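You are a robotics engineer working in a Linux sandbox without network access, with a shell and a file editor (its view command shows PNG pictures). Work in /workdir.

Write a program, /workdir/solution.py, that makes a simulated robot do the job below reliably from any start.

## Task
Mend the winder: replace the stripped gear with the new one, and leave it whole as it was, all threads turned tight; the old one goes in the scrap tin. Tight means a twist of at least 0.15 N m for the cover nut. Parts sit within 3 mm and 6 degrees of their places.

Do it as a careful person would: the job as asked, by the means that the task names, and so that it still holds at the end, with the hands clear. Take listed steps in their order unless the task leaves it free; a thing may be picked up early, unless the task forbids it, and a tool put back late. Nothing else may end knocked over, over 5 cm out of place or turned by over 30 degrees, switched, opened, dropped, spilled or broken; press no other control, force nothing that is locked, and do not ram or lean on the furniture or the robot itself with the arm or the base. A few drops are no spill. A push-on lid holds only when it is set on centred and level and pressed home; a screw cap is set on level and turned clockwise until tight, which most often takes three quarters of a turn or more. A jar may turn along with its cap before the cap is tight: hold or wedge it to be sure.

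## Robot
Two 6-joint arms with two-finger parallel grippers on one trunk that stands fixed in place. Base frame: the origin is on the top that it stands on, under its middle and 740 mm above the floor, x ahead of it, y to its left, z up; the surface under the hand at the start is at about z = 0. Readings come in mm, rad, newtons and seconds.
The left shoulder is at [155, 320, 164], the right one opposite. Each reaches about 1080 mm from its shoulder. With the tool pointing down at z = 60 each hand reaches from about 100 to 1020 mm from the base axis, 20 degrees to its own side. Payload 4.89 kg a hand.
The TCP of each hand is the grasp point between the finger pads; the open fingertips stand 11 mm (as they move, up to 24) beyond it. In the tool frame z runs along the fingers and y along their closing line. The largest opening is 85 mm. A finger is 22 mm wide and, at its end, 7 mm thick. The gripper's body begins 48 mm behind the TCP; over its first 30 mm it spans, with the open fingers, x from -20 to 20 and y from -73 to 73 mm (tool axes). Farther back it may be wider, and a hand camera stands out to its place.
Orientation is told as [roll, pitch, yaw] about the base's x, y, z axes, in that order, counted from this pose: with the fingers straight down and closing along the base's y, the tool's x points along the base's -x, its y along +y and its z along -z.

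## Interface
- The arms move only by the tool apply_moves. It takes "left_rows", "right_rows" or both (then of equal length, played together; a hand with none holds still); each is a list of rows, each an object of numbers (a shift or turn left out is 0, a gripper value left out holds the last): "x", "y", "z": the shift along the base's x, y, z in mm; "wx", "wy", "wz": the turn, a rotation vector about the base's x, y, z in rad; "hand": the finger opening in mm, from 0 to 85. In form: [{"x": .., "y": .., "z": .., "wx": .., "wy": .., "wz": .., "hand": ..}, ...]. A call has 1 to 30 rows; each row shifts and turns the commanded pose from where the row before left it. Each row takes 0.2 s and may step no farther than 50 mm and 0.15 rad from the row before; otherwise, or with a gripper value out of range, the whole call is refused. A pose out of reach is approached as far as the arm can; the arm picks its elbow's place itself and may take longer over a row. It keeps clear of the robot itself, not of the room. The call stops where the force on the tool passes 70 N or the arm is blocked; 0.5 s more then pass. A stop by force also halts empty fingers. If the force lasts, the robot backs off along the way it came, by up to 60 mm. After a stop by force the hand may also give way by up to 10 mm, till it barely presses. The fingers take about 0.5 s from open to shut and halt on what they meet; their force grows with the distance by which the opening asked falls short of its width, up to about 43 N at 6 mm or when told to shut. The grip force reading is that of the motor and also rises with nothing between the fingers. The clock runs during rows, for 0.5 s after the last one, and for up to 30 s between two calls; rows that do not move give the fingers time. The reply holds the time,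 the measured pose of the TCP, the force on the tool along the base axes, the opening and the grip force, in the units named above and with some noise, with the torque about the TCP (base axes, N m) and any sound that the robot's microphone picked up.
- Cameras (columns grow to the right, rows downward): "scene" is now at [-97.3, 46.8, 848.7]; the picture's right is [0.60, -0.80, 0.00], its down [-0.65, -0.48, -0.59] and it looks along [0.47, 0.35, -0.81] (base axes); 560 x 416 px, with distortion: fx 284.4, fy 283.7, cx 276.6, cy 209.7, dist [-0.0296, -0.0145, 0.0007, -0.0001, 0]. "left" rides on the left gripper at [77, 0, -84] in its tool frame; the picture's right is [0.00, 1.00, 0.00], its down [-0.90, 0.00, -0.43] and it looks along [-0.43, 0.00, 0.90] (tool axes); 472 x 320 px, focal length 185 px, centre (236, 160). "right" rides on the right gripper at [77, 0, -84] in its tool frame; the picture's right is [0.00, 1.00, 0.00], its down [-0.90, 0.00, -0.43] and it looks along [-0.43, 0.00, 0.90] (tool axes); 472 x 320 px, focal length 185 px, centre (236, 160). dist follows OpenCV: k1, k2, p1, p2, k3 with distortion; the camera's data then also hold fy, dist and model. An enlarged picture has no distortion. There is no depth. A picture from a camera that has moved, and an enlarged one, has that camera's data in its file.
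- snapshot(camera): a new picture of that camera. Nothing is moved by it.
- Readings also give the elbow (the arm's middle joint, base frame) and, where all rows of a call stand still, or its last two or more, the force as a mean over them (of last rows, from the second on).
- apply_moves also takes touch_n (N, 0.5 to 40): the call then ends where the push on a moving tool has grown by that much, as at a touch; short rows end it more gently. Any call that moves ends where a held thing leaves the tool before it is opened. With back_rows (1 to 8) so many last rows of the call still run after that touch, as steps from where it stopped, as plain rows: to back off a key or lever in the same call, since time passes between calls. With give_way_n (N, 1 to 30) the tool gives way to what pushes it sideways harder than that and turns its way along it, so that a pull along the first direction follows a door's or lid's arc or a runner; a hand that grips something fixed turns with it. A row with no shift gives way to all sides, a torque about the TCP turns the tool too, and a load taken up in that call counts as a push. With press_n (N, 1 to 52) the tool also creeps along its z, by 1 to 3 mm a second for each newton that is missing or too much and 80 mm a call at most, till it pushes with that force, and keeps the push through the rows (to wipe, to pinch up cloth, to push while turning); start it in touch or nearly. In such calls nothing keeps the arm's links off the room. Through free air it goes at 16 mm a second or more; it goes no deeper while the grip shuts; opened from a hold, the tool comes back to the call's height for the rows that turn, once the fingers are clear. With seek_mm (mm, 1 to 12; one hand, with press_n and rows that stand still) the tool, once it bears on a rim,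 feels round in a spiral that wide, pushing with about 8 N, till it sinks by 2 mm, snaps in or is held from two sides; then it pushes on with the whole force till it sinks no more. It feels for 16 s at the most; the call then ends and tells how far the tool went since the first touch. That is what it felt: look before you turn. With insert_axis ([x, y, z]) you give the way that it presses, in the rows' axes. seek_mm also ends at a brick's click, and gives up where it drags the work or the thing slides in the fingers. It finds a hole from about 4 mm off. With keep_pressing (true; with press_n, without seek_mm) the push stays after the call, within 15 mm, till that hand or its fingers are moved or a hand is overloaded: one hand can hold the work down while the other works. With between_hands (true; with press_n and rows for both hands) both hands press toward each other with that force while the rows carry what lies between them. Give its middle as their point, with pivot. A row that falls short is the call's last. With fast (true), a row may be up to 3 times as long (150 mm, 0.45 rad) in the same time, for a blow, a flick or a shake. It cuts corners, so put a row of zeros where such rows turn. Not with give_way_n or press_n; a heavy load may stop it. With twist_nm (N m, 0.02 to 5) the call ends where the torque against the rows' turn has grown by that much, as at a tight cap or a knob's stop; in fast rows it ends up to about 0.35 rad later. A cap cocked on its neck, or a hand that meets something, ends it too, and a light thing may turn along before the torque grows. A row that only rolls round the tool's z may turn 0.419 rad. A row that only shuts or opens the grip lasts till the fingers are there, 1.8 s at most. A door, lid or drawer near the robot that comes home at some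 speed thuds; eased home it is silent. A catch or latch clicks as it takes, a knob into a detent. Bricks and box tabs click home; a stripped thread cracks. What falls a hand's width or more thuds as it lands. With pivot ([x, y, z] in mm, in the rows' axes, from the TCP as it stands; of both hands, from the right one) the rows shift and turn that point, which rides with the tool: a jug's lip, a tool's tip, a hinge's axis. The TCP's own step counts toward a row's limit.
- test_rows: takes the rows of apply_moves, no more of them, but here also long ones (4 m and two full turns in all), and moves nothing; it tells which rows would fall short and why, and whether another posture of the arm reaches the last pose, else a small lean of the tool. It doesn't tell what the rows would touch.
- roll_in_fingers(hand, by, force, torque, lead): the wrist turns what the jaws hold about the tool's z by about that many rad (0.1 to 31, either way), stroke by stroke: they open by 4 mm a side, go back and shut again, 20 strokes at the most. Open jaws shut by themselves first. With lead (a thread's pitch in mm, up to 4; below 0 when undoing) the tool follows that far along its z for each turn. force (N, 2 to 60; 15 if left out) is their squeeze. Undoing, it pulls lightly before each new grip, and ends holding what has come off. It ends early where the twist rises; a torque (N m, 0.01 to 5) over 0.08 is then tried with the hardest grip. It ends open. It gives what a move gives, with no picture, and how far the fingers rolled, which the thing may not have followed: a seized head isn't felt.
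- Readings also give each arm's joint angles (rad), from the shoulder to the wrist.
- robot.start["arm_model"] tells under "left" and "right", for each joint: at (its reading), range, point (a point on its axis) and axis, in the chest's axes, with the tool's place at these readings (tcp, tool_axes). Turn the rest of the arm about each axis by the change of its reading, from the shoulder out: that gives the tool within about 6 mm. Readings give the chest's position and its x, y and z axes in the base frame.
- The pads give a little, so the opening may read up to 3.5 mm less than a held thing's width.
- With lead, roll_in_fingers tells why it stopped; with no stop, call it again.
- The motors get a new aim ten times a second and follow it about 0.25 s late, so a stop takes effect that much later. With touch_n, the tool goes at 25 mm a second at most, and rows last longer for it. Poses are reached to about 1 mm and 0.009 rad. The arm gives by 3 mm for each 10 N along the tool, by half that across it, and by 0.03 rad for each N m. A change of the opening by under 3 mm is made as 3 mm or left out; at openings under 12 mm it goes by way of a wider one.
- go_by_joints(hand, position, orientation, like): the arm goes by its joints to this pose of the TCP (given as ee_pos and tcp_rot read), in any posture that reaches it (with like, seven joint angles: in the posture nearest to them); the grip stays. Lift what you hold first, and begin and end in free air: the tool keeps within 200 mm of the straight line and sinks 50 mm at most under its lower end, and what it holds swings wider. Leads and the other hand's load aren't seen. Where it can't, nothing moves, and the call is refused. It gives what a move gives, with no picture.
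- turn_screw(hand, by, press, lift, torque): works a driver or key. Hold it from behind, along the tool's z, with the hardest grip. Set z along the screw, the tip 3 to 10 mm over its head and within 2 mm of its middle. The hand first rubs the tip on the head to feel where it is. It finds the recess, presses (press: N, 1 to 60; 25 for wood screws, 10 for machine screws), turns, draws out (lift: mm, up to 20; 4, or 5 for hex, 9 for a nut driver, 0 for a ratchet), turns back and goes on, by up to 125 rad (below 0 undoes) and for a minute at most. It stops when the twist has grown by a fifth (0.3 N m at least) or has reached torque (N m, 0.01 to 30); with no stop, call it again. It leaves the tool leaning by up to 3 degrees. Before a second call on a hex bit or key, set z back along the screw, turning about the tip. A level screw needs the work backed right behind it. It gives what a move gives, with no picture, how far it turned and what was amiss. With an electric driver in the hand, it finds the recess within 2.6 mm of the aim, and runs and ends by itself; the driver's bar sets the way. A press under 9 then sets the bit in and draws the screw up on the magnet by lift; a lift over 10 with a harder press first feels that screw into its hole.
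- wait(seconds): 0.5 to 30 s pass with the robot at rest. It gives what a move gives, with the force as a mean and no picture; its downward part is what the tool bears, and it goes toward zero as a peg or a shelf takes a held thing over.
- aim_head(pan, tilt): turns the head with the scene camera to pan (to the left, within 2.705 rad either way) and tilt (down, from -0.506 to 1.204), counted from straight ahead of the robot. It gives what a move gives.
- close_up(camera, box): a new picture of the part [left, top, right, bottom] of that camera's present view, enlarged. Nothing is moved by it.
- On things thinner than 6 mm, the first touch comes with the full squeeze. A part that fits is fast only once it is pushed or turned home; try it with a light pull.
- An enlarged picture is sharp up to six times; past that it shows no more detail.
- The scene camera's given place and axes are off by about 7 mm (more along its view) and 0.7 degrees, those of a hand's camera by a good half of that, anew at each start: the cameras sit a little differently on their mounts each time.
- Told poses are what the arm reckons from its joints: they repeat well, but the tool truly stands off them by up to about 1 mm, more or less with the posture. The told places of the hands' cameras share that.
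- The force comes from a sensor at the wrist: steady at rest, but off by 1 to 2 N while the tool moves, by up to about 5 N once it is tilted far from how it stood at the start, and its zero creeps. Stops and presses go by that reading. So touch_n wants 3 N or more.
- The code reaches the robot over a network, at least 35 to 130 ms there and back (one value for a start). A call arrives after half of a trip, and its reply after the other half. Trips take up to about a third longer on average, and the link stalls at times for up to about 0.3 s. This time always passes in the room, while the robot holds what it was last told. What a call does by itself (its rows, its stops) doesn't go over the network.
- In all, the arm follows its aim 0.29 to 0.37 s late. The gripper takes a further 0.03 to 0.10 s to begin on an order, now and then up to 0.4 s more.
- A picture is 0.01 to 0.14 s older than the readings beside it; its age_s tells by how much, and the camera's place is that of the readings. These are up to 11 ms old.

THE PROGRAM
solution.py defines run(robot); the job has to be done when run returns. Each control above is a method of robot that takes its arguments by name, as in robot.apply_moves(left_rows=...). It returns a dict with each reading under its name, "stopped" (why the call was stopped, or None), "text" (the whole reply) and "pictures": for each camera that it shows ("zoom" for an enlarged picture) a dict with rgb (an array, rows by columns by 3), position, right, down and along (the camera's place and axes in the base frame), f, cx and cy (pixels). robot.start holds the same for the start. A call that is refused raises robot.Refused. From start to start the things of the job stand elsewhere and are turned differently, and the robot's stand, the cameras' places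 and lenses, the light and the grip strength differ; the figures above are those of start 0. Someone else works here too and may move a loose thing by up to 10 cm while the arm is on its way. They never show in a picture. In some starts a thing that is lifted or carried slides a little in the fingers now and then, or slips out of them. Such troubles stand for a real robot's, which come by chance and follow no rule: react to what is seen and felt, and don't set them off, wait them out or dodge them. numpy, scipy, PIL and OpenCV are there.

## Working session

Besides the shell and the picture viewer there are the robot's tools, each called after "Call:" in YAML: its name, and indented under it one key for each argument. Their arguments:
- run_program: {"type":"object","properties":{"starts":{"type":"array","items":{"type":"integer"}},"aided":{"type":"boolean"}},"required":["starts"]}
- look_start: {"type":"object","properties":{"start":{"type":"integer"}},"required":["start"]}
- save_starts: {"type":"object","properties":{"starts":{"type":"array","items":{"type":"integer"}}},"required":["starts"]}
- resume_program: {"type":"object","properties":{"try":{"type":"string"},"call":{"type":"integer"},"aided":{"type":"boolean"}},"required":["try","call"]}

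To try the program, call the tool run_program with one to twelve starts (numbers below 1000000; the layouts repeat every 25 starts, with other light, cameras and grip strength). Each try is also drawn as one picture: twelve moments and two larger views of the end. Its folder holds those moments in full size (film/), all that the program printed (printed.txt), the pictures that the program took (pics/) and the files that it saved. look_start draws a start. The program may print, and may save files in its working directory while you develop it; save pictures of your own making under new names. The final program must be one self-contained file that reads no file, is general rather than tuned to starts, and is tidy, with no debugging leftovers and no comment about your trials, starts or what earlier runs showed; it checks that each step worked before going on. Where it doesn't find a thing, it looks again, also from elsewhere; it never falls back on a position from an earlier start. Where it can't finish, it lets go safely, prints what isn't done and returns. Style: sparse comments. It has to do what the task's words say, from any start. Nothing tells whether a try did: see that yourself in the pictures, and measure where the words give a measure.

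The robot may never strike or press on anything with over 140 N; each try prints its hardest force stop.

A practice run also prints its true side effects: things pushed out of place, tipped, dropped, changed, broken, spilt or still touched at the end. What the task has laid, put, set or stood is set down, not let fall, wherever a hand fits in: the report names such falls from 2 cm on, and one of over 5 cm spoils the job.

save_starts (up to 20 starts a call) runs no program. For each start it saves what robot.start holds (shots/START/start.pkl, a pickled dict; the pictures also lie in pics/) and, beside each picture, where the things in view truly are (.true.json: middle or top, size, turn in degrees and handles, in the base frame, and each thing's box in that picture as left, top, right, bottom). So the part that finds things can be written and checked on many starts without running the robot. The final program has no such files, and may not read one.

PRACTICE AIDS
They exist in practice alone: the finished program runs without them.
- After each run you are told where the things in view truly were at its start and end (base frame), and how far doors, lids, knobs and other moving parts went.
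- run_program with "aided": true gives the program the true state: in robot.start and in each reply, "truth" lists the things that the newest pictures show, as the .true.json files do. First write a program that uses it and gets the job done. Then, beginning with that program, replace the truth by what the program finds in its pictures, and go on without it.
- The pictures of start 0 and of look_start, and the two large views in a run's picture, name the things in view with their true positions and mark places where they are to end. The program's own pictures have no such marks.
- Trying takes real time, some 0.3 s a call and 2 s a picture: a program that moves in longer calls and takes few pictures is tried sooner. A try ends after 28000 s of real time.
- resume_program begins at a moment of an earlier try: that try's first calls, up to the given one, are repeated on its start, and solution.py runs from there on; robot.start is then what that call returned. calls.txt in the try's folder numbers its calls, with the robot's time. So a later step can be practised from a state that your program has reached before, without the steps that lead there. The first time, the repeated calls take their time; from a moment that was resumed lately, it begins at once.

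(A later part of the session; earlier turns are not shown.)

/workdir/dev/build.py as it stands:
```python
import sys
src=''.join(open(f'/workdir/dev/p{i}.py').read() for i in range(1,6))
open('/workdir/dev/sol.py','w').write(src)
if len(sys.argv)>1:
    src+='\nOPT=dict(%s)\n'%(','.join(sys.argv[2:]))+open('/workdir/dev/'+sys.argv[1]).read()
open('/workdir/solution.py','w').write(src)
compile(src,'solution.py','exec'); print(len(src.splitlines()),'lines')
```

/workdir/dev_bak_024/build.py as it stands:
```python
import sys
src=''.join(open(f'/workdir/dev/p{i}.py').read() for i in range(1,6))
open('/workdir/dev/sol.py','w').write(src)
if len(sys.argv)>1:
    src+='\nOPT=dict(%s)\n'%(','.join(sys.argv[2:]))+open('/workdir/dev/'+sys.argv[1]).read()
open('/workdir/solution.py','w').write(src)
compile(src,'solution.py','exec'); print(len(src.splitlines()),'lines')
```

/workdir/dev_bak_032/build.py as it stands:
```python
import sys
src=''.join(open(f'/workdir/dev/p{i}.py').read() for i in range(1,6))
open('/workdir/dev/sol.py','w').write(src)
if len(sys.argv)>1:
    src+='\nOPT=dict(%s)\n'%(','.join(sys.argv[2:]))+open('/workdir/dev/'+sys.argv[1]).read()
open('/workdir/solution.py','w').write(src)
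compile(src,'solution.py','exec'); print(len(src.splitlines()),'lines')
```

```bash
cd /workdir/dev; cat p5.py
```

```text
# The job

LEAD = PITCH / (2 * math.pi)
THREAD = 6.7
LIGHT_GRIP, FREE_GRIP = 23.0, 34.0
TIGHT = 0.3
TRIES = 8


class Mender(Bench):
    def grasps(self, part):
        """(cost, hand pose) for the ways to grip the part from above."""
        frame, seated = part.frame, self.seated(part)
        yaw = -QUARTER if part is self.core else QUARTER
        if part.round and part is not self.core:
            yaw = (yaw + yaw_of(self.winder.frame) if seated else yaw_of(self.hand.aim)) - yaw_of(frame)
        turns = np.arange(-5, 7) * math.pi / 6 if part.round else (0.0, math.pi)
        for by in (0.0,) if seated and part is self.core else turns:
            for pitch in (0.0,) if seated else (0.0, 0.15, -0.15, 0.3, -0.3, 0.45, -0.45):
                tips = frame @ flat(*part.pinch + UP * 7 * abs(math.sin(pitch)), yaw + by) @ tipped(pitch)
                cost = (3.0 if part is self.core else 0.3) * abs(by)
                yield cost, tips @ flat(-4 * np.sign(pitch), 0, fingertip(part.width))

    @staticmethod
    def stand(part, local, gap):
        """Cost and hand pose for setting a part that is held like this down at the origin, as upright as can be."""
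        options = []
        for rest in part.rests:
            at = part.resting(rest) @ np.linalg.inv(local)
            low = put(at, hand_points(round(gap)))[:, 2].min()
            cost = 8 * rest + 2.5 * tilt_of(at) ** 2 + 0.3 * max(0, 5 - low)
            options.append((cost + 50 * (tilt_of(at) > 1.1 or low < 1.5), at))
        return min(options, key=first)

    def cross_grasps(self, part, frame, waist):
        """(cost, hand pose, part's frame) for the ways to grip a fallen part so that it can be turned upward."""
        (level, gap, heading), tilt = waist, tilt_of(frame)
        bearings, rolls = [math.atan2(frame[1, 2], frame[0, 2])], (0.0, -0.35, 0.35)
        if math.sin(tilt) < 0.25:
            tilt, bearings, rolls = round(tilt / math.pi) * math.pi, np.arange(8) * math.pi / 4, (0.0,)
        lying = tipped(tilt) @ pose(-UP * level)
        floor = put(lying, part.points)[:, 2].min()
        for roll, lean, half in itertools.product(rolls, np.linspace(-1.05, 1.05, 15), (0, math.pi)):
            spin, options = pose(axes=turn(lying[:3, 2] * roll)), []
            for depth, side in itertools.product((8, 4, 1), (0, -4, 4, -8, 8)):
                at = flat(0, 0, 0, heading) @ tipped(lean) @ flat(0, 0, 0, half) @ flat(side, 0, fingertip(gap) - depth)
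                low = put(spin @ at, hand_points(round(gap)))[:, 2].min() - floor
                cost = self.stand(part, np.linalg.inv(at) @ lying, gap)[0] + 3 / depth + (side / 5) ** 2 + 6 * abs(roll)
                options.append((cost + 0.3 * max(0, 5 - low) + 50 * (low < 1.5), at))
            cost, at = min(options, key=first)
            for bearing in bearings if cost < 50 else ():
                around = flat(*put(frame, UP * level), bearing) @ spin
                yield cost, around @ at, around @ lying

    def pick_up(self, part):
        """Gets hold of a part that lies awry, and lifts it."""
        frame, tilt = part.frame, tilt_of(part.frame)
        rise = part.cloud[:, 2].max() - put(frame, part.pinch)[2] + 30
        ways = [(part.width, [(*grasp, frame) for grasp in self.grasps(part)])] * (tilt < 0.6 or not part.waists)
        ways += [(waist.gap, list(self.cross_grasps(part, frame, waist)))
                 for waist in part.waists if not waist.heading or abs(tilt - QUARTER) < 0.4]
        for (width, options), spare in itertools.product(ways, (20, 10)):
            goals = [(cost + self.dice.random() * (0.5 + 4 * len(part.misses)), goal) for cost, goal, _ in options]
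            with contextlib.suppress(Snag):
                goal = self.approach(goals, rise, min(85.0, width + spare), part)
                break
        else:
            self.nudge(part)
            raise Snag(f"the fingers could not get at the {part.name}")
        part.place(next(lying for _, other, lying in options if other is goal))
        part.misses.append(frame)
        self.close_on(part, goal, width)
        self.hold(part)
        if self.hand.feel(10, 8):
            self.drag(part, 14, touch_n=10)
        self.lift_off(part, 20)
        part.misses.clear()

    def drag(self, part, by, **options):
        """Moves the hand level, away from whatever stands closest beside the part."""
        cloud, things = part.cloud, self.things(part)
        things = things[things[:, 2] > cloud[:, 2].min() + 4]
        distance = cKDTree(cloud).query(things)[0]
        away = np.exp((distance.min() - distance) / 4) @ (cloud.mean(0) - things)[:, :2]
        x, y = away / np.linalg.norm(away) * 2
        self.hand.play([{"x": x, "y": y}] * round(by / 2), **options)

    def nudge(self, part):
        """Draws a part that is hemmed in toward the open, with the shut fingertips on its top."""
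        cloud = part.cloud
        top = cloud[cloud[:, 2] > cloud[:, 2].max() - 2].mean(0)
        goals = [(self.dice.random() + 9 * abs(lean), flat(*top, yaw) @ tipped(lean) @ flat(0, 0, fingertip(0)))
                 for yaw in np.arange(12) * math.pi / 6 for lean in (0.0, 0.4, -0.4)]
        self.approach(goals, 12, 0, part)
        part.lost = True
        if self.hand.feel(-20):
            self.drag(part, 30, press_n=4)

    def recover(self, part):
        """Finds the part if it is lost, and stands it on the table if it lies awry."""
        for _ in range(6):
            if part.lost:
                self.locate(part)
            if not part.awry:
                return
            self.pick_up(part)
            self.park(part)
        raise Snag(f"the {part.name} does not stay upright")

    def line_up(self, part):
        """Brings the open fingers over the part and watches that it is really there; returns the grip's pose."""
        rise = part.height - part.pinch[2] + 12
        for _ in range(4):
            self.recover(part)
            frame = part.frame
            goal = self.approach(self.grasps(part), rise, part.width + 20, part)
            for _ in range(2):
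                if not self.sight(part):
                    self.locate(part)
                    break
                shift = apart(part.frame, frame)
                goal = (pose((part.frame - frame)[:3, 3]) if part.round else part.frame @ np.linalg.inv(frame)) @ goal
                frame = part.frame
                if shift > 8:
                    break
                self.hand.settle(raised(goal, rise))
                self.hand.play([STILL])
            else:
                if shift < 1:
                    return goal
        part.lost = True
        raise Snag(f"the {part.name} did not stay put")

    def close_on(self, part, goal, width):
        hand = self.hand
        hand.settle(raised(goal, hand.aim[2, 3] - goal[2, 3]))
        if hand.feel(goal[2, 3] - hand.aim[2, 3], 5):
            if hand.frame[2, 3] > goal[2, 3] + 4:
                part.lost = True
                raise Snag(f"the fingers met something over the {part.name}")
            goal = raised(goal, hand.frame[2, 3] - goal[2, 3] + 3)
        hand.settle(goal)
        hand.grip(0)
        if abs(hand.gap - width) > 3:
            part.lost = True
            raise Snag(f"the fingers did not get the {part.name}")

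    def hold(self, part):
        """Notes that the part now rides in the fingers, which have centred it between them."""
        part.place(part.frame, self.hand)
        part.local[1, 3] -= put(part.local, part.pinch)[1]
        self.hand.load = part

    def check_hold(self, part):
        """Measures how far the part has slid sideways or down in the fingers; tells whether it is still held well."""
        view = self.look(part.cloud)
        hand = view.tool @ FLIP
        centre = pose(put(part.local, part.pinch))
        offset = np.linalg.inv(centre) @ part.local
        form = moved(part.held_form or part.form, offset)
        spin = 0.3 if part in self.nuts else 0 if part.round else 0.04
        sideways, twists = (0, 2.5, -2.5, 5, -5), (0, 0.21, -0.21) if part in self.nuts else (0,)
        sinks = np.arange(0, part.play, 4) if part is self.core else (0,)
        stages = [((0,), (0,), 0.1, 1.0, 0.55), (sideways, sinks, 2.0, part.play + 6, 0.45),
                  (sideways, (0,), 0.1, 7.0, 0.45)]
        for xs, zs, give, bound, least in stages:
            starts = [hand @ centre @ flat(x, 0, -z, by) for x, z, by in itertools.product(xs, zs, twists)]
            spread = [3, 0.4, give, 0.003, 0.02, spin]
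            tries = [fit(form, start, [view], spread, (2.5, 2, 1.5, 1, 1)) for start in starts]
            frame, share, _ = max(tries, key=lambda t: t[1] - 0.01 * min(10, apart(t[0], hand @ centre)))
            slide = put(np.linalg.inv(hand @ centre), frame[:3, 3])
            if share > least and np.linalg.norm(slide) < bound and slide[2] < 0.3:
                part.local = np.linalg.inv(hand) @ frame @ offset
                return slide[2] > -part.slack - 5
        return False

    def take(self, part):
        """Gets the part into the fingers, off its seat if it is there, and lifts it."""
        goal, seated = self.line_up(part), self.seated(part)
        if seated and part in self.nuts:
            self.unscrew(part, goal)
        else:
            self.close_on(part, goal, part.width)
            if seated and part is self.core:
                self.pull_core()
            else:
                self.hold(part)
        self.lift_off(part, max(1.0, part.seat[2, 3] + part.entry + 10 - part.frame[2, 3]) if seated else 20)

    def lift_off(self, part, by):
        if self.hand.feel(by, 8):
            self.let_go()
            part.lost = True
            raise Snag(f"the {part.name} is stuck")

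    def fetch(self, part):
        """Takes the part with a fresh and level grip."""
        if self.hand.load:
            self.park(part)
            part.lost = True
        self.take(part)
        if tilt_of(part.local) > 0.1:
            self.park(part)
            self.take(part)

    def pull_core(self):
        """Pulls the core off while the right hand holds the winder down by the cover's tab."""
        hand, helper = self.hand, self.helper
        grip = np.linalg.inv(hand.frame) @ self.core.frame
        press = self.cover.frame @ pose((0, -4, 27), turn((0.72, 0, 0))) @ flat(0, 0, fingertip(0))
        back = raised(press, 12) @ flat(0, 0, 90)
        self.approach([(0, back)], opening=0, arm=helper)
        try:
            helper.move([raised(press, 12)], step=30)
            if not helper.feel(-18, 5):
                raise Snag("the right hand did not find the cover's tab")
            helper.play([{"z": -5.0}, STILL], free=False)
            start = hand.frame[2, 3]
            for _ in range(6):
                up, down = [{"z": 2.0}] * 2, [{"z": -1.2}] * 2
                reply = self.robot.apply_moves(left_rows=up, right_rows=down)
                hand.follow(reply, up, False), helper.follow(reply, down, False)
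                if "pop" in reply["text"] or (hand.frame[2, 3] > start + 6 and abs(hand.read("force")[2]) < 4):
                    break
                if reply["stopped"]:
                    raise Snag("the core does not come off")
            else:
                raise Snag("the core does not come off")
            self.core.on, self.core.local, hand.load = hand, grip, self.core
        finally:
            if hand.load is None:
                hand.relax()
                hand.grip(self.core.width + 14)
            helper.play([{"z": max(0.0, raised(press, 12)[2, 3] - helper.aim[2, 3])}], free=False)
            helper.move([back], step=30)
            self.approach([(0, HELPER_REST)], arm=helper)

    def sweep(self, goal):
        """The wrist readings between which the hand can roll at this pose."""
        hand, now = self.hand, self.hand.wrist_at(goal)
        inward = (hand.foot - goal[:2, 3]) / np.linalg.norm(hand.foot - goal[:2, 3])
        goal, ends = pose(goal[:3, 3] + (*inward * 4, 0), goal[:3, :3]), []
        for way in (-1, 1):
            whole = hand.wrist_limit - 0.03 - way * now
            for span in np.arange(whole, 0, -0.25):
                n = math.ceil(span / 0.25)
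                if hand.can_reach([goal @ flat(0, 0, 0, way * span * k / n) for k in range(n + 1)]):
                    ends.append(now + way * (span if span == whole else span - 0.1))
                    break
            else:
                ends.append(now)
        if ends[1] - ends[0] < 0.8:
            raise Snag("the wrist has no room to turn the nut")
        return ends

    def roll(self, to, opening=None, lead=0.0, step=0.41, **options):
        """Rolls the wrist to a reading, following the thread by `lead`; returns the angle and whether it stopped."""
        before = self.hand.wrist
        n = max(1, math.ceil(abs(to - before) / step))
        rows = [{"wz": float(to - before) / n, "z": float(to - before) / n * lead}] * n
        stopped = self.hand.play([{"hand": opening}] * (opening is not None) + rows, free=not lead, **options)
        return self.hand.wrist - before, stopped

    def unscrew(self, nut, goal):
        hand = self.hand
        low, high = self.sweep(goal)
        self.roll(low)
        self.close_on(nut, pose(goal[:3, 3], turn(UP * yaw_of(hand.aim))), nut.width)
        stiff = True
        while nut.local[2, 3] < nut.seat[2, 3] + THREAD + 3:
            angle, stopped = self.roll(high, 0 if stiff else LIGHT_GRIP, LEAD)
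            if stopped or abs(hand.gap - nut.width) > 3:
                raise Snag("the nut did not turn")
            nut.local = raised(nut.local, angle * LEAD)
            stiff = abs(hand.read("moment")[2]) > 0.12
            if nut.local[2, 3] > nut.seat[2, 3] + THREAD - 2.5:
                grip = np.linalg.inv(hand.frame) @ nut.frame
                if not hand.feel(5, 5, free=False):
                    nut.on, nut.local, hand.load = hand, flat(*grip[:3, 3], math.pi / 10), nut
                    hand.grip(0)
                    return
            self.roll(low, FREE_GRIP)
        raise Snag("the nut does not come off")

    def let_go(self, on=None):
        hand, part = self.hand, self.hand.load
        part.place(part.frame, on)
        hand.load = None
        hand.grip(min(85.0, hand.gap + 14))
        hand.lift(part.cloud[:, 2].max() + 38 - hand.frame[2, 3])

    def set_down(self, part, goal, floor):
        """Lowers the part from over the goal till it bears, and lets go if that is on the floor."""
        touched, limit = self.hand.feel(goal[2, 3] - self.hand.aim[2, 3] - 10), floor + 12
        if part.cloud[:, 2].min() > limit and not self.check_hold(part):
            limit += part.play
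        if not touched or part.cloud[:, 2].min() > limit:
            self.table.rule_out(part.frame[:2, 3])
            raise Snag(f"the {part.name} did not come to stand")
        self.let_go()
        part.place(flat(*part.frame[:2, 3], floor, yaw_of(part.frame)))
        part.fallen = False

    def parking(self, part, radius):
        """Free places on the table for the part, near the hand and well within its reach."""
        steps = np.arange(-500, 501, 20.0)
        spots = np.stack(np.meshgrid(steps, steps), -1).reshape(-1, 2) + self.winder.frame[:2, 3]
        things = self.things(part)
        tall = things[things[:, 2] > 60]
        gap, tall_gap = (cKDTree(points[:, :2]).query(spots)[0] - radius for points in (things, tall))
        reach = np.linalg.norm(spots - self.hand.foot, axis=1)
        usable = (self.table.at(self.table.room, spots) > radius + 10) & (gap > 25)
        usable &= (reach > 290) & (reach < 760) & (spots[:, 0] > 130)
        cost = np.linalg.norm(spots - self.hand.aim[:2, 3], axis=1) / 100
        cost += np.maximum(0, 50 - gap) / 15 + np.maximum(0, 80 - tall_gap) / 30 + np.maximum(0, reach - 620) / 20
        if part is self.core:
            cost += np.maximum(0, 90 - gap) / 30
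        order = [i for i in np.argsort(cost) if usable[i]]
        return [(cost[i], spots[i]) for i in order[:12] + order[12:100:8]]

    def park(self, part):
        """Sets the held part down on a free place; it counts as lost till it is seen to stand there."""
        crosswise = tilt_of(part.local) > 0.6
        if not crosswise:
            self.check_hold(part)
        poses, radius = [self.stand(part, part.local, self.hand.gap)[1]], part.radius
        lying = poses[0] @ part.local
        if tilt_of(lying) > 0.1:
            regrips = self.cross_grasps(part, lying, part.waists[0])
            poses, radius = poses + [min(regrips, key=lambda grasp: grasp[0] + 4 * tilt_of(grasp[1]))[1]], part.span
        yaw = yaw_of(self.hand.aim) - yaw_of(poses[0])
        goals = [(cost + 0.3 * abs(by), *(flat(*spot, 0, yaw + by) @ at for at in poses))
                 for cost, spot in self.parking(part, radius) for by in np.arange(-3, 4 + crosswise) * math.pi / 4]
        self.set_down(part, self.approach(goals, 16), 0.0)
        part.lost = crosswise or not self.sight(part)

    def clear_away(self, part):
        while part.on is not None or part.lost or part.awry:
            if self.hand.load:
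                self.park(part)
            self.recover(part)
            if part.on is not None:
                self.take(part)

    def scrap(self):
        gear, hand = self.old, self.hand
        if gear.lost:
            self.locate(gear)
        if not hand.load and self.in_tin(gear) and not gear.fallen:
            return
        gear.fallen = False
        self.fetch(gear)
        self.check_hold(gear)
        for _ in range(4):
            tin, goals = self.tin.frame, []
            out = (tin[:2, 3] - hand.foot) / np.linalg.norm(tin[:2, 3] - hand.foot)
            for lean, shift in [(0.0, 0), *itertools.product((0.15, 0.3, 0.45), (0, 8))]:
                for by in np.arange(-3, 5) * math.pi / 4:
                    axes = turn((-out[1] * lean, out[0] * lean, 0)) @ turn(UP * (yaw_of(gear.frame) + by))
                    at = pose((*tin[:2, 3] + out * shift, 4 - (gear.points @ axes[2]).min()), axes)
                    goal = at @ np.linalg.inv(gear.local)
                    goals.append((1.4 * (lean > 0) + 0.16 * shift, goal, raised(goal, -4)))
            goal = self.approach(goals, 36)
            if all(self.sight(self.tin) and hand.play([STILL] * 2) is False for _ in range(2)):
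                if apart(tin, self.tin.frame) < 6:
                    break
            else:
                self.locate(self.tin)
        else:
            raise Snag("the tin did not stay put")
        self.set_down(gear, goal, 4.0)
        gear.place(gear.frame, self.tin)
        gear.lost = not self.sight(gear)
        if gear.lost or not self.in_tin(gear):
            raise Snag("the stripped gear is not seen in the tin")

    def sink(self, part, level):
        """Lowers the held part, easing it past the tip of a pin; tells whether it bears with the hand under `level`."""
        hand = self.hand
        for _ in range(4):
            if not hand.feel(min(level - 9 - hand.frame[2, 3], -3), free=False):
                raise Snag(f"the {part.name} met nothing at its place")
            height = hand.frame[2, 3]
            if height < level:
                return True
            hand.push(6, 6, 1.0)
            if hand.frame[2, 3] > height - 1.5:
                break
        return hand.frame[2, 3] < level

    def offer(self, part, goal, slack):
        """Lowers the held part onto its pin till it bears within `slack` of the goal; each miss rules a spot out."""
        hand, height = self.hand, part.entry + 4
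        steps = np.arange(-4, 4.1, 0.25)
        across = np.stack(np.meshgrid(steps, steps, 0.0), -1)[:, :, 0]
        spots, chance = put(goal, across), (1 + (across[..., 0] / 1.6) ** 2 + (across[..., 1] / 1.1) ** 2) ** -3
        for tries in range(10):
            spot = spots.reshape(-1, 3)[np.argmax(cv2.GaussianBlur(chance, (0, 0), 2))]
            hand.move([pose(spot + UP * height, goal[:3, :3])])
            if self.sink(part, goal[2, 3] + slack + 0.25 * tries):
                return
            chance *= 1 - 0.9 * np.exp(-np.sum((spots - hand.frame[:3, 3])[..., :2] ** 2, -1) / 0.6)
            height = hand.frame[2, 3] - goal[2, 3] + 3
            hand.play([{"z": 2.0}], free=False)
        raise Snag(f"the {part.name} did not go onto its place")

    def hover(self, part):
        """Holds the part over the winder, as it is seen to stand; returns the seat, turned to suit the hand."""
        winder = self.winder
        for _ in range(4):
            turns = np.arange(-5, 7) * math.pi / 6 if part.round else [0.0]
            usual = QUARTER + yaw_of(part.local) if part.round and part is not self.core else 0.0
            seats = [part.seat @ flat(0, 0, 0, usual + by) for by in turns]
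            goals = [winder.frame @ seat @ np.linalg.inv(part.local) for seat in seats]
            goal = self.approach(zip(np.abs(turns) * (6.0 if part is self.core else 0.5), goals), part.entry + 10)
            before = winder.frame
            if not self.sight(winder):
                self.locate(winder)
            elif apart(before, winder.frame) < 5:
                return winder.frame @ next(seat for seat, other in zip(seats, goals) if other is goal)
        raise Snag("the winder did not stay put")

    def bring(self, part):
        """Holds the part over its seat, with a second grip if the first is in doubt; returns the pose that seats it."""
        for _ in range(2):
            self.fetch(part)
            seat = self.hover(part)
            if self.check_hold(part):
                break
        return seat @ np.linalg.inv(part.local)

    def lay_in(self, part):
        if part.lost:
            self.locate(part)
        if part.on is not self.winder or apart(part.local, part.seat) > 2.5:
            self.offer(part, self.bring(part), 3.0)
            self.let_go(self.winder)
        self.confirm(part)

    def confirm(self, part):
        part.on, part.local, part.lost = self.winder, part.seat @ flat(0, 0, 0, yaw_of(part.local) * part.round), False
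        if not self.sight(part) or apart(part.local, part.seat) > 2.5:
            part.lost = True
            raise Snag(f"the {part.name} is not on its seat")

    def screw_on(self, nut):
        hand = self.hand
        goal = self.bring(nut)
        low, high = self.sweep(goal)
        axis = flat(*put(goal, nut.local[:3, 3]))

        def turned(frame, by):
            return axis @ flat(0, 0, by * LEAD, by) @ np.linalg.inv(axis) @ frame

        angle = high - hand.wrist_at(goal)
        self.roll(high)
        self.offer(nut, raised(turned(goal, angle), -angle * LEAD), THREAD + 1.2)
        hand.play([{"z": -1.5}], free=False)
        span = min(high - low, 3.5)
        hand.play(rows_along([turned(hand.aim, -span * t) for t in np.linspace(0, 1, 26)]), free=False)
        if not hand.feel(4, 5, free=False):
            raise Snag("the nut did not catch its thread")
        nut.place(nut.frame, self.winder)
        hand.load, total = None, span
        while total < THREAD / LEAD + 12:
            hand.grip(FREE_GRIP)
            hand.settle(pose((*axis[:2, 3], hand.aim[2, 3]), turn(UP * yaw_of(hand.aim))))
            self.roll(high)
            nearly_down = total + high - low > THREAD / LEAD - 4
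            angle, stopped = self.roll(low, LIGHT_GRIP, LEAD, 0.21 if nearly_down else 0.41, twist_nm=0.2)
            total -= angle
            if stopped or hand.read("moment")[2] > 0.15:
                break
        nut.local[2, 3] = nut.seat[2, 3] + max(0.0, THREAD - total * LEAD)
        self.tighten(low, high)
        hand.grip(FREE_GRIP + 6)
        hand.lift(30)
        if total < THREAD / LEAD - 8:
            raise Snag("the nut jammed before it was down")
        self.confirm(nut)

    def tighten(self, low, high):
        hand = self.hand
        for _ in range(4):
            self.roll(min(high, max(hand.wrist, low + 2.0)), FREE_GRIP)
            zero = hand.read("moment")[2]
            hand.grip(0)
            while hand.wrist > low + 0.1:
                twist = hand.read("moment")[2] - zero
                if twist >= TIGHT:
                    print(f"A cover nut is tightened to {twist:.2f} N m.")
                    return
                by = -0.05 if twist > 0.12 else -0.1
                hand.play([{"wz": by, "z": by * LEAD}, STILL, STILL], free=False)
        raise Snag("the nut does not get tight")

    def push_core_on(self):
        """Pushes the core home by its sides or, if that is not enough, by its top."""
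        hand, core = self.hand, self.core
        self.offer(core, self.bring(core), 6.0)
        snapped = hand.push(34, 9, 2.5)
        self.let_go(self.winder)
        if not snapped:
            hand.move([pose(core.frame[:3, 3] + UP * (core.height + 36), turn(UP * yaw_of(hand.aim)))], 16)
            snapped = hand.feel(-24) and hand.push(52, 10, 2.5)
            hand.lift(20)
            hand.grip(core.width + 14)
        self.confirm(core)
        if not snapped:
            raise Snag("the core did not snap in")

    def inspect(self):
        self.look_down_on(self.cover.frame[:3, 3], 190, QUARTER)
        for part in (self.cover, *self.nuts, self.core):
            self.confirm(part)

    def regroup(self):
        """Gets the hands free after a step went wrong."""
        hand = self.hand
        hand.relax()
        if not hand.load:
            hand.grip(min(85.0, max(hand.gap + 10, 40.0)))
        hand.feel(min(80.0, max(1.0, SAFE_HEIGHT - hand.aim[2, 3])), 10)
        if "out of reach" in hand.reply["text"] and self.table:
            inward = pose((*(hand.foot - hand.aim[:2, 3]) / 6, 0)) @ hand.aim
            if min(map(self.gauge(hand, hand.gap), hand.between(hand.aim, inward, 12))) > 4:
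                hand.move([inward])
        if apart(self.helper.frame, HELPER_REST) > 20:
            self.rest_helper()

    def attempt(self, step, *args):
        for tries in range(TRIES):
            try:
                if tries:
                    self.regroup()
                return step(*args)
            except (Snag, self.robot.Refused) as snag:
                print(f"Setback: {snag}.")
                if tries == TRIES - 1 or isinstance(snag, Missing):
                    raise

    def withdraw(self):
        """Sets down whatever is still held, on a free place or else right below, and takes the hand away."""
        hand = self.hand
        with contextlib.suppress(Snag, self.robot.Refused):
            self.regroup()
            if hand.load:
                self.park(hand.load)
        with contextlib.suppress(Snag, self.robot.Refused):
            if hand.load and hand.feel(-hand.aim[2, 3]):
                self.let_go()
            hand.lift(60)

    def steps(self):
        far, near = self.nuts
        return [("look over the bench", self.survey), ("take the core off", self.clear_away, self.core),
                ("take the first nut off", self.clear_away, far), ("take the second nut off", self.clear_away, near),
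                ("take the cover off", self.clear_away, self.cover), ("put the old gear in the tin", self.scrap),
                ("fit the new gear", self.lay_in, self.new), ("put the cover on", self.lay_in, self.cover),
                ("tighten the first nut", self.screw_on, near), ("tighten the second nut", self.screw_on, far),
                ("push the core on", self.push_core_on), ("check the winder", self.inspect)]


def run(robot):
    mender = Mender(robot)
    steps = mender.steps()
    try:
        while steps:
            mender.attempt(*steps[0][1:])
            steps.pop(0)
        print("The winder is mended.")
    except (Snag, robot.Refused) as snag:
        print(f"Stopped, because {snag}. Not done: " + "; ".join(step[0] for step in steps) + ".")
    mender.withdraw()
```

```bash
cd /workdir/dev; python3 build.py tail.py cap=900 "only=[0,1,10,11]" farcore=1 stretch=0.3 chance=1 "drop={'core':1}"; ls /workdir /workdir/runs | tail -30
```

```text
1837 lines
033_start46014
033_start47015
033_start48017
033_start49018
033_start50020
033_start51023
034_start125
034_start127
034_start128
034_start130
034_start132
034_start134
034_start136
034_start137
034_start138
034_start145
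034_start147
034_start148
035_start151
035_start152
035_start158
035_start160
035_start161
035_start163
035_start164
035_start165
035_start167
035_start169
035_start171
035_start172
```

Call:
run_program:
  starts: [175,176,178,180,183,185,187,189,191,193,196,198]
  aided: true

```text
start 175: the program ran to its end; ended at 184 s after 138 calls; force stops 0; side effects: none; picture: runs/036_start175/film.png
truly, at the start (base frame, mm): crank wheel middle [310.0, 170.0, 46.0], turned -90.0 degrees; spindle pinion middle [310.0, 290.0, 43.0], turned -90.0 degrees; gear middle [363.0, 36.0, 11.0], turned 36.0 degrees; gear cover middle [310.0, 267.0, 55.0], turned -90.0 degrees; cover nut middle [256.0, 250.0, 58.0], turned -90.0 degrees; cover nut middle [364.0, 250.0, 58.0], turned -90.0 degrees; winding core middle [310.0, 290.0, 91.0], turned -90.0 degrees; stripped gear middle [310.0, 250.0, 31.0], turned -90.0 degrees; scrap tin top [346.0, 542.0, 4.0], turned -62.0 degrees; scrap tin middle [346.0, 542.0, 12.0], turned -62.0 degrees; leaflet middle [632.0, 275.0, 133.0], turned -92.0 degrees; practice yarn middle [690.0, 600.0, 44.0], turned -76.0 degrees; ball winder middle [310.0, 235.0, 55.0], turned -90.0 degrees; spares box middle [690.0, 790.0, 60.0], turned -86.0 degrees
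truly, at the end (base frame, mm): crank wheel middle [310.0, 170.0, 46.0], turned -90.0 degrees; gear middle [363.0, 36.0, 11.0], turned 36.0 degrees; gear cover middle [310.0, 267.0, 55.0], turned -90.0 degrees; cover nut middle [256.0, 250.0, 58.0], turned -90.0 degrees; cover nut middle [364.0, 250.0, 58.0], turned -90.0 degrees; winding core middle [310.0, 290.0, 91.0], turned -13.0 degrees; stripped gear middle [310.0, 250.0, 31.0], turned -90.0 degrees; scrap tin top [346.0, 542.0, 4.0], turned -62.0 degrees; ball winder middle [310.0, 235.0, 55.0], turned -90.0 degrees; leaflet middle [632.0, 275.0, 133.0], turned -92.0 degrees; scrap tin middle [346.0, 542.0, 12.0], turned -62.0 degrees; spares box middle [690.0, -320.0, 60.0], turned -93.0 degrees
Setback: the core left the fingers.
The winder is mended.
t 183.8 real 1050 tests 24 views 39

start 176: the program ran to its end; ended at 130 s after 106 calls; force stops 0; side effects: none; picture: runs/036_start176/film.png
truly, at the start (base frame, mm): crank wheel middle [310.0, 120.0, 46.0], turned -90.0 degrees; spindle pinion middle [310.0, 240.0, 43.0], turned -90.0 degrees; gear middle [452.0, 129.0, 11.0], turned -147.0 degrees; gear cover middle [310.0, 217.0, 55.0], turned -90.0 degrees; cover nut middle [256.0, 200.0, 58.0], turned -90.0 degrees; cover nut middle [364.0, 200.0, 58.0], turned -90.0 degrees; winding core middle [310.0, 240.0, 91.0], turned -90.0 degrees; stripped gear middle [310.0, 200.0, 31.0], turned -90.0 degrees; scrap tin top [316.0, 507.0, 4.0], turned -118.0 degrees; scrap tin middle [316.0, 507.0, 12.0], turned -118.0 degrees; leaflet middle [639.0, 132.0, 133.0], turned -88.0 degrees; ball winder middle [310.0, 185.0, 55.0], turned -90.0 degrees; practice yarn middle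 [690.0, 550.0, 44.0], turned -76.0 degrees
truly, at the end (base frame, mm): crank wheel middle [310.0, 120.0, 46.0], turned -90.0 degrees; gear middle [452.0, 129.0, 11.0], turned -147.0 degrees; gear cover middle [310.0, 217.0, 55.0], turned -90.0 degrees; cover nut middle [256.0, 200.0, 58.0], turned -90.0 degrees; cover nut middle [364.0, 200.0, 58.0], turned -90.0 degrees; winding core middle [310.0, 240.0, 91.0], turned -85.0 degrees; stripped gear middle [310.0, 200.0, 31.0], turned -90.0 degrees; scrap tin top [316.0, 507.0, 4.0], turned -118.0 degrees; ball winder middle [310.0, 185.0, 55.0], turned -90.0 degrees; scrap tin middle [316.0, 507.0, 12.0], turned -118.0 degrees; spares box middle [690.0, -370.0, 60.0], turned -93.0 degrees; leaflet middle [639.0, 132.0, 133.0], turned -88.0 degrees
Setback: the core left the fingers.
The winder is mended.
t 130.1 real 718 tests 16 views 33

start 178: the program ran to its end; ended at 238 s after 169 calls; force stops 0; side effects: none; picture: runs/036_start178/film.png
truly, at the start (base frame, mm): crank wheel middle [310.0, 120.0, 46.0], turned -90.0 degrees; spindle pinion middle [310.0, 240.0, 43.0], turned -90.0 degrees; gear middle [172.0, 91.0, 11.0], turned 41.0 degrees; gear cover middle [310.0, 217.0, 55.0], turned -90.0 degrees; cover nut middle [256.0, 200.0, 58.0], turned -90.0 degrees; cover nut middle [364.0, 200.0, 58.0], turned -90.0 degrees; winding core middle [310.0, 240.0, 91.0], turned -90.0 degrees; stripped gear middle [310.0, 200.0, 31.0], turned -90.0 degrees; scrap tin top [411.0, 450.0, 4.0], turned -61.0 degrees; ball winder middle [310.0, 185.0, 55.0], turned -90.0 degrees; leaflet middle [626.0, 176.0, 133.0], turned -89.0 degrees; scrap tin middle [411.0, 450.0, 12.0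], turned -61.0 degrees
truly, at the end (base frame, mm): crank wheel middle [310.0, 120.0, 46.0], turned -90.0 degrees; gear middle [172.0, 91.0, 11.0], turned 41.0 degrees; gear cover middle [310.0, 217.0, 55.0], turned -90.0 degrees; cover nut middle [256.0, 200.0, 58.0], turned -90.0 degrees; cover nut middle [364.0, 200.0, 58.0], turned -90.0 degrees; winding core middle [310.0, 240.0, 91.0], turned -135.0 degrees; stripped gear middle [310.0, 200.0, 31.0], turned -90.0 degrees; scrap tin top [411.0, 450.0, 4.0], turned -61.0 degrees; ball winder middle [310.0, 185.0, 55.0], turned -90.0 degrees; scrap tin middle [411.0, 450.0, 12.0], turned -61.0 degrees; leaflet middle [626.0, 176.0, 133.0], turned -89.0 degrees; spares box middle [690.0, -370.0, 60.0], turned -93.0 degrees
Setback: the core left the fingers.
The winder is mended.
t 238.2 real 1227 tests 36 views 45

start 180: the program ran to its end; ended at 182 s after 136 calls; force stops 0; side effects: none; picture: runs/036_start180/film.png
truly, at the start (base frame, mm): crank wheel middle [310.0, 70.0, 46.0], turned -90.0 degrees; gear middle [181.0, -79.0, 11.0], turned 135.0 degrees; gear cover middle [310.0, 167.0, 55.0], turned -90.0 degrees; cover nut middle [256.0, 150.0, 58.0], turned -90.0 degrees; cover nut middle [364.0, 150.0, 58.0], turned -90.0 degrees; winding core middle [310.0, 190.0, 91.0], turned -90.0 degrees; stripped gear middle [310.0, 150.0, 31.0], turned -90.0 degrees; scrap tin top [365.0, 361.0, 4.0], turned -83.0 degrees; practice yarn middle [690.0, 500.0, 44.0], turned -76.0 degrees; spares box middle [690.0, 690.0, 60.0], turned -86.0 degrees; ball winder middle [310.0, 135.0, 55.0], turned -90.0 degrees; leaflet middle [634.0, 183.0, 133.0], turned -88.0 degrees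; scrap tin middle [365.0, 361.0, 12.0], turned -83.0 degrees
truly, at the end (base frame, mm): crank wheel middle [310.0, 70.0, 46.0], turned -90.0 degrees; gear middle [181.0, -79.0, 11.0], turned 135.0 degrees; gear cover middle [310.0, 167.0, 55.0], turned -90.0 degrees; cover nut middle [256.0, 150.0, 58.0], turned -90.0 degrees; cover nut middle [364.0, 150.0, 58.0], turned -90.0 degrees; winding core middle [310.0, 190.0, 91.0], turned -5.0 degrees; stripped gear middle [310.0, 150.0, 31.0], turned -90.0 degrees; scrap tin top [365.0, 361.0, 4.0], turned -83.0 degrees; ball winder middle [310.0, 135.0, 55.0], turned -90.0 degrees; scrap tin middle [365.0, 361.0, 12.0], turned -83.0 degrees; leaflet middle [634.0, 183.0, 133.0], turned -88.0 degrees; spares box middle [690.0, -420.0, 60.0], turned -93.0 degrees
Setback: the core left the fingers.
The winder is mended.
t 182.5 real 905 tests 24 views 39

start 183: the program ran to its end; ended at 232 s after 163 calls; force stops 0; side effects: none; picture: runs/036_start183/film.png
truly, at the start (base frame, mm): crank wheel middle [310.0, 170.0, 46.0], turned -90.0 degrees; spindle pinion middle [310.0, 290.0, 43.0], turned -90.0 degrees; gear middle [277.0, 18.0, 11.0], turned -109.0 degrees; gear cover middle [310.0, 267.0, 55.0], turned -90.0 degrees; cover nut middle [256.0, 250.0, 58.0], turned -90.0 degrees; cover nut middle [364.0, 250.0, 58.0], turned -90.0 degrees; winding core middle [310.0, 290.0, 91.0], turned -90.0 degrees; stripped gear middle [310.0, 250.0, 31.0], turned -90.0 degrees; scrap tin top [274.0, 520.0, 4.0], turned -80.0 degrees; scrap tin middle [274.0, 520.0, 12.0], turned -80.0 degrees; ball winder middle [310.0, 235.0, 55.0], turned -90.0 degrees; leaflet middle [575.0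, 261.0, 133.0], turned -70.0 degrees; practice yarn middle [690.0, 600.0, 44.0], turned -76.0 degrees; spares box middle [690.0, 790.0, 60.0], turned -86.0 degrees
truly, at the end (base frame, mm): crank wheel middle [310.0, 170.0, 46.0], turned -90.0 degrees; gear middle [201.0, 30.0, 11.0], turned -107.0 degrees; gear cover middle [310.0, 267.0, 55.0], turned -90.0 degrees; cover nut middle [256.0, 250.0, 58.0], turned -90.0 degrees; cover nut middle [364.0, 250.0, 58.0], turned -90.0 degrees; winding core middle [310.0, 290.0, 91.0], turned -102.0 degrees; stripped gear middle [310.0, 250.0, 31.0], turned -90.0 degrees; scrap tin top [274.0, 520.0, 4.0], turned -80.0 degrees; ball winder middle [310.0, 235.0, 55.0], turned -90.0 degrees; leaflet middle [575.0, 261.0, 133.0], turned -70.0 degrees; scrap tin middle [274.0, 520.0, 12.0], turned -80.0 degrees; spares box middle [690.0, -320.0, 60.0], turned -93.0 degrees
Setback: the core left the fingers.
The winder is mended.
t 232.5 real 1158 tests 32 views 45

start 185: the program ran to its end; ended at 239 s after 199 calls; force stops 0; side effects: none; picture: runs/036_start185/film.png
truly, at the start (base frame, mm): crank wheel middle [260.0, 170.0, 46.0], turned -90.0 degrees; gear middle [411.0, 150.0, 11.0], turned -135.0 degrees; gear cover middle [260.0, 267.0, 55.0], turned -90.0 degrees; cover nut middle [206.0, 250.0, 58.0], turned -90.0 degrees; cover nut middle [314.0, 250.0, 58.0], turned -90.0 degrees; winding core middle [260.0, 290.0, 91.0], turned -90.0 degrees; scrap tin top [340.0, 473.0, 4.0], turned -50.0 degrees; leaflet middle [589.0, 292.0, 133.0], turned -92.0 degrees; practice yarn middle [640.0, 600.0, 44.0], turned -76.0 degrees; spares box middle [640.0, 790.0, 60.0],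 turned -86.0 degrees; ball winder middle [260.0, 235.0, 55.0], turned -90.0 degrees; scrap tin middle [340.0, 473.0, 12.0], turned -50.0 degrees
truly, at the end (base frame, mm): crank wheel middle [260.0, 170.0, 46.0], turned -90.0 degrees; gear middle [411.0, 150.0, 11.0], turned -135.0 degrees; gear cover middle [260.0, 267.0, 55.0], turned -90.0 degrees; cover nut middle [206.0, 250.0, 58.0], turned -90.0 degrees; cover nut middle [314.0, 250.0, 58.0], turned -90.0 degrees; winding core middle [260.0, 290.0, 91.0], turned -43.0 degrees; stripped gear middle [260.0, 250.0, 31.0], turned -90.0 degrees; scrap tin top [340.0, 473.0, 4.0], turned -50.0 degrees; ball winder middle [260.0, 235.0, 55.0], turned -90.0 degrees; scrap tin middle [340.0, 473.0, 12.0], turned -50.0 degrees; spares box middle [640.0, -320.0, 60.0], turned -93.0 degrees; leaflet middle [589.0, 292.0, 133.0], turned -92.0 degrees
Setback: the core left the fingers.
The winder is mended.
t 238.8 real 1218 tests 63 views 47

start 187: the program ran to its end; ended at 198 s after 137 calls; force stops 0; side effects: none; picture: runs/036_start187/film.png
truly, at the start (base frame, mm): crank wheel middle [260.0, 170.0, 46.0], turned -90.0 degrees; gear middle [359.0, 36.0, 11.0], turned -49.0 degrees; gear cover middle [260.0, 267.0, 55.0], turned -90.0 degrees; cover nut middle [206.0, 250.0, 58.0], turned -90.0 degrees; cover nut middle [314.0, 250.0, 58.0], turned -90.0 degrees; winding core middle [260.0, 290.0, 91.0], turned -90.0 degrees; scrap tin top [263.0, 483.0, 4.0], turned -98.0 degrees; leaflet middle [564.0, 282.0, 133.0], turned -92.0 degrees; scrap tin middle [263.0, 483.0, 12.0], turned -98.0 degrees; ball winder middle [260.0, 235.0, 55.0], turned -90.0 degrees; practice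 yarn middle [640.0, 600.0, 44.0], turned -76.0 degrees; spares box middle [640.0, -320.0, 60.0], turned -93.0 degrees
truly, at the end (base frame, mm): crank wheel middle [260.0, 170.0, 46.0], turned -90.0 degrees; gear middle [359.0, 36.0, 11.0], turned -49.0 degrees; gear cover middle [260.0, 267.0, 55.0], turned -90.0 degrees; cover nut middle [206.0, 250.0, 58.0], turned -90.0 degrees; cover nut middle [314.0, 250.0, 58.0], turned -90.0 degrees; winding core middle [260.0, 290.0, 91.0], turned -149.0 degrees; stripped gear middle [260.0, 250.0, 31.0], turned -90.0 degrees; scrap tin top [263.0, 483.0, 4.0], turned -98.0 degrees; ball winder middle [260.0, 235.0, 55.0], turned -90.0 degrees; leaflet middle [564.0, 282.0, 133.0], turned -92.0 degrees; scrap tin middle [263.0, 483.0, 12.0], turned -98.0 degrees; spares box middle [640.0, -320.0, 60.0], turned -93.0 degrees
Setback: the core left the fingers.
The winder is mended.
t 197.6 real 1053 tests 24 views 39

start 189: the program ran to its end; ended at 191 s after 134 calls; force stops 0; side effects: none; picture: runs/036_start189/film.png
truly, at the start (base frame, mm): crank wheel middle [310.0, 120.0, 46.0], turned -90.0 degrees; spindle pinion middle [310.0, 240.0, 43.0], turned -90.0 degrees; gear middle [142.0, 258.0, 11.0], turned 67.0 degrees; gear cover middle [310.0, 218.0, 55.0], turned -90.0 degrees; cover nut middle [256.0, 200.0, 58.0], turned -90.0 degrees; cover nut middle [364.0, 200.0, 58.0], turned -90.0 degrees; winding core middle [310.0, 240.0, 91.0], turned -90.0 degrees; scrap tin top [451.0, 415.0, 4.0], turned -111.0 degrees; leaflet middle [623.0, 73.0, 133.0], turned -93.0 degrees; scrap tin middle [451.0, 415.0, 12.0], turned -111.0 degrees; practice yarn middle [690.0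, 550.0, 44.0], turned -76.0 degrees; ball winder middle [310.0, 185.0, 55.0], turned -90.0 degrees; spares box middle [690.0, 740.0, 60.0], turned -86.0 degrees
truly, at the end (base frame, mm): crank wheel middle [310.0, 120.0, 46.0], turned -90.0 degrees; gear middle [142.0, 258.0, 11.0], turned 67.0 degrees; gear cover middle [310.0, 217.0, 55.0], turned -90.0 degrees; cover nut middle [256.0, 200.0, 58.0], turned -90.0 degrees; cover nut middle [364.0, 200.0, 58.0], turned -90.0 degrees; winding core middle [310.0, 240.0, 91.0], turned 140.0 degrees; stripped gear middle [310.0, 200.0, 31.0], turned -90.0 degrees; scrap tin top [451.0, 415.0, 4.0], turned -111.0 degrees; ball winder middle [310.0, 185.0, 55.0], turned -90.0 degrees; scrap tin middle [451.0, 415.0, 12.0], turned -111.0 degrees; spares box middle [690.0, -370.0, 60.0], turned -93.0 degrees; leaflet middle [623.0, 73.0, 133.0], turned -93.0 degrees
Setback: the core left the fingers.
The winder is mended.
t 191.1 real 977 tests 24 views 39

start 191: the program ran to its end; ended at 132 s after 106 calls; force stops 0; side effects: none; picture: runs/036_start191/film.png
truly, at the start (base frame, mm): crank wheel middle [310.0, 120.0, 46.0], turned -90.0 degrees; spindle pinion middle [310.0, 240.0, 43.0], turned -90.0 degrees; gear middle [209.0, -7.0, 11.0], turned -34.0 degrees; gear cover middle [310.0, 217.0, 55.0], turned -90.0 degrees; cover nut middle [256.0, 200.0, 58.0], turned -90.0 degrees; cover nut middle [364.0, 200.0, 58.0], turned -90.0 degrees; winding core middle [310.0, 240.0, 91.0], turned -90.0 degrees; stripped gear middle [310.0, 200.0, 31.0], turned -90.0 degrees; scrap tin top [423.0, 439.0, 4.0], turned -60.0 degrees; leaflet middle [611.0, 92.0, 133.0], turned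 -83.0 degrees; scrap tin middle [423.0, 439.0, 12.0], turned -60.0 degrees; ball winder middle [310.0, 185.0, 55.0], turned -90.0 degrees; practice yarn middle [690.0, 550.0, 44.0], turned -76.0 degrees; spares box middle [690.0, 740.0, 60.0], turned -86.0 degrees
truly, at the end (base frame, mm): crank wheel middle [310.0, 120.0, 46.0], turned -90.0 degrees; gear middle [209.0, -7.0, 11.0], turned -34.0 degrees; gear cover middle [310.0, 217.0, 55.0], turned -90.0 degrees; cover nut middle [256.0, 200.0, 58.0], turned -90.0 degrees; cover nut middle [364.0, 200.0, 58.0], turned -90.0 degrees; winding core middle [310.0, 240.0, 91.0], turned -91.0 degrees; stripped gear middle [310.0, 200.0, 31.0], turned -90.0 degrees; scrap tin top [423.0, 439.0, 4.0], turned -60.0 degrees; ball winder middle [310.0, 185.0, 55.0], turned -90.0 degrees; scrap tin middle [423.0, 439.0, 12.0], turned -60.0 degrees; leaflet middle [611.0, 92.0, 133.0], turned -83.0 degrees; spares box middle [690.0, -370.0, 60.0], turned -93.0 degrees
Setback: the core left the fingers.
The winder is mended.
t 131.7 real 779 tests 16 views 33

start 193: the program ran to its end; ended at 134 s after 102 calls; force stops 0; side effects: none; picture: runs/036_start193/film.png
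truly, at the start (base frame, mm): crank wheel middle [310.0, 120.0, 46.0], turned -90.0 degrees; gear middle [191.0, -56.0, 11.0], turned -155.0 degrees; gear cover middle [310.0, 217.0, 55.0], turned -90.0 degrees; cover nut middle [256.0, 200.0, 58.0], turned -90.0 degrees; cover nut middle [364.0, 200.0, 58.0], turned -90.0 degrees; winding core middle [310.0, 240.0, 91.0], turned -90.0 degrees; stripped gear middle [310.0, 200.0, 31.0], turned -90.0 degrees; scrap tin top [429.0, 433.0, 4.0], turned -65.0 degrees; ball winder middle [310.0, 185.0, 55.0], turned -90.0 degrees; practice yarn middle [690.0, 550.0, 44.0], turned -76.0 degrees; scrap tin middle [429.0, 433.0, 12.0], turned -65.0 degrees; leaflet middle [666.0, 156.0, 133.0], turned -91.0 degrees; spares box middle [690.0, 740.0, 60.0], turned -86.0 degrees
truly, at the end (base frame, mm): crank wheel middle [310.0, 120.0, 46.0], turned -90.0 degrees; gear middle [191.0, -56.0, 11.0], turned -155.0 degrees; gear cover middle [310.0, 217.0, 55.0], turned -90.0 degrees; cover nut middle [256.0, 200.0, 58.0], turned -90.0 degrees; cover nut middle [364.0, 200.0, 58.0], turned -90.0 degrees; winding core middle [310.0, 240.0, 91.0], turned -93.0 degrees; stripped gear middle [310.0, 200.0, 31.0], turned -90.0 degrees; scrap tin top [429.0, 433.0, 4.0], turned -65.0 degrees; ball winder middle [310.0, 185.0, 55.0], turned -90.0 degrees; scrap tin middle [429.0, 433.0, 12.0], turned -65.0 degrees; spares box middle [690.0, -370.0, 60.0], turned -93.0 degrees; leaflet middle [666.0, 156.0, 133.0], turned -91.0 degrees
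Setback: the core left the fingers.
The winder is mended.
t 134.4 real 706 tests 16 views 33

start 196: the program ran to its end; ended at 229 s after 178 calls; force stops 0; side effects: none; picture: runs/036_start196/film.png
truly, at the start (base frame, mm): crank wheel middle [310.0, 70.0, 46.0], turned -90.0 degrees; gear middle [105.0, 27.0, 11.0], turned 99.0 degrees; gear cover middle [310.0, 168.0, 55.0], turned -90.0 degrees; cover nut middle [256.0, 150.0, 58.0], turned -90.0 degrees; cover nut middle [364.0, 150.0, 58.0], turned -90.0 degrees; winding core middle [310.0, 190.0, 91.0], turned -90.0 degrees; stripped gear middle [310.0, 150.0, 31.0], turned -90.0 degrees; scrap tin top [292.0, 409.0, 4.0], turned -113.0 degrees; ball winder middle [310.0, 135.0, 55.0], turned -90.0 degrees; leaflet middle [576.0, 190.0, 133.0], turned -76.0 degrees; spares box middle [690.0, 690.0, 60.0], turned -86.0 degrees; practice yarn middle [690.0, 500.0, 44.0], turned -76.0 degrees
truly, at the end (base frame, mm): crank wheel middle [310.0, 70.0, 46.0], turned -90.0 degrees; gear middle [105.0, 27.0, 11.0], turned 99.0 degrees; gear cover middle [310.0, 168.0, 55.0], turned -90.0 degrees; cover nut middle [256.0, 150.0, 58.0], turned -90.0 degrees; cover nut middle [364.0, 150.0, 58.0], turned -90.0 degrees; winding core middle [310.0, 190.0, 91.0], turned -45.0 degrees; stripped gear middle [310.0, 150.0, 31.0], turned -90.0 degrees; scrap tin top [292.0, 409.0, 4.0], turned -113.0 degrees; ball winder middle [310.0, 135.0, 55.0], turned -90.0 degrees; leaflet middle [576.0, 190.0, 133.0], turned -76.0 degrees; scrap tin middle [292.0, 409.0, 12.0], turned -113.0 degrees; spares box middle [690.0, -420.0, 60.0], turned -93.0 degrees
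Setback: the core left the fingers.
The winder is mended.
t 228.5 real 1156 tests 44 views 45

start 198: the program ran to its end; ended at 192 s after 140 calls; force stops 0; side effects: none; picture: runs/036_start198/film.png
truly, at the start (base frame, mm): crank wheel middle [310.0, 170.0, 46.0], turned -90.0 degrees; gear middle [176.0, 161.0, 11.0], turned -150.0 degrees; gear cover middle [310.0, 267.0, 55.0], turned -90.0 degrees; cover nut middle [256.0, 250.0, 58.0], turned -90.0 degrees; cover nut middle [364.0, 250.0, 58.0], turned -90.0 degrees; winding core middle [310.0, 290.0, 91.0], turned -90.0 degrees; stripped gear middle [310.0, 250.0, 31.0], turned -90.0 degrees; scrap tin top [388.0, 562.0, 4.0], turned -79.0 degrees; scrap tin middle [388.0, 562.0, 12.0], turned -79.0 degrees; leaflet middle [628.0, 195.0, 133.0], turned -96.0 degrees; ball winder middle [310.0, 235.0, 55.0], turned -90.0 degrees; practice yarn middle [690.0, 600.0, 44.0], turned -76.0 degrees
truly, at the end (base frame, mm): crank wheel middle [310.0, 170.0, 46.0], turned -90.0 degrees; gear middle [176.0, 161.0, 11.0], turned -150.0 degrees; gear cover middle [310.0, 267.0, 55.0], turned -90.0 degrees; cover nut middle [256.0, 250.0, 58.0], turned -90.0 degrees; cover nut middle [364.0, 250.0, 58.0], turned -90.0 degrees; winding core middle [310.0, 290.0, 91.0], turned -115.0 degrees; stripped gear middle [310.0, 250.0, 31.0], turned -90.0 degrees; scrap tin top [388.0, 562.0, 4.0], turned -79.0 degrees; ball winder middle [310.0, 235.0, 55.0], turned -90.0 degrees; leaflet middle [628.0, 195.0, 133.0], turned -96.0 degrees; spares box middle [690.0, -320.0, 60.0], turned -93.0 degrees; scrap tin middle [388.0, 562.0, 12.0], turned -79.0 degrees
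Setback: the core left the fingers.
The winder is mended.
t 192.1 real 1015 tests 30 views 39
```

```bash
cd /workdir/runs; for d in 036_start*; do echo "== $d"; grep -E "STRETCH|DROP|SNAG|out of reach" $d/log.txt | grep -v "  test " | cut -c1-220; done
```

```text
== 036_start175
   0.0 c0 STRETCH
  53.8 c43 DROP core [379.  -8. 116.]
  60.7 c46 SNAG Setback: the core left the fingers.
== 036_start176
   0.0 c0 STRETCH
  50.3 c41 DROP core [339. -53. 116.]
  57.1 c44 SNAG Setback: the core left the fingers.
== 036_start178
  51.4 c40 DROP core [358. -75. 116.]
  58.7 c43 SNAG Setback: the core left the fingers.
== 036_start180
  47.6 c41 DROP core [384. -45. 117.]
  53.8 c44 SNAG Setback: the core left the fingers.
== 036_start183
   0.0 c0 STRETCH
  50.4 c40 DROP core [411. -45. 116.]
  57.8 c43 SNAG Setback: the core left the fingers.
== 036_start185
  49.5 c40 DROP core [347. -13. 116.]
  56.7 c43 SNAG Setback: the core left the fingers.
== 036_start187
   0.0 c0 STRETCH
  56.5 c43 DROP core [388. -73. 117.]
  64.4 c46 SNAG Setback: the core left the fingers.
== 036_start189
  52.4 c41 DROP core [409. -64. 116.]
  59.6 c44 SNAG Setback: the core left the fingers.
== 036_start191
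   0.0 c0 STRETCH
  52.0 c42 DROP core [391. -35. 117.]
  59.3 c45 SNAG Setback: the core left the fingers.
== 036_start193
   0.0 c0 STRETCH
  51.0 c40 DROP core [381. -94. 116.]
  58.5 c43 SNAG Setback: the core left the fingers.
== 036_start196
  47.9 c40 DROP core [ 337. -102.  117.]
  54.6 c43 SNAG Setback: the core left the fingers.
== 036_start198
  51.0 c40 DROP core [363. -21. 116.]
  58.3 c43 SNAG Setback: the core left the fingers.
```

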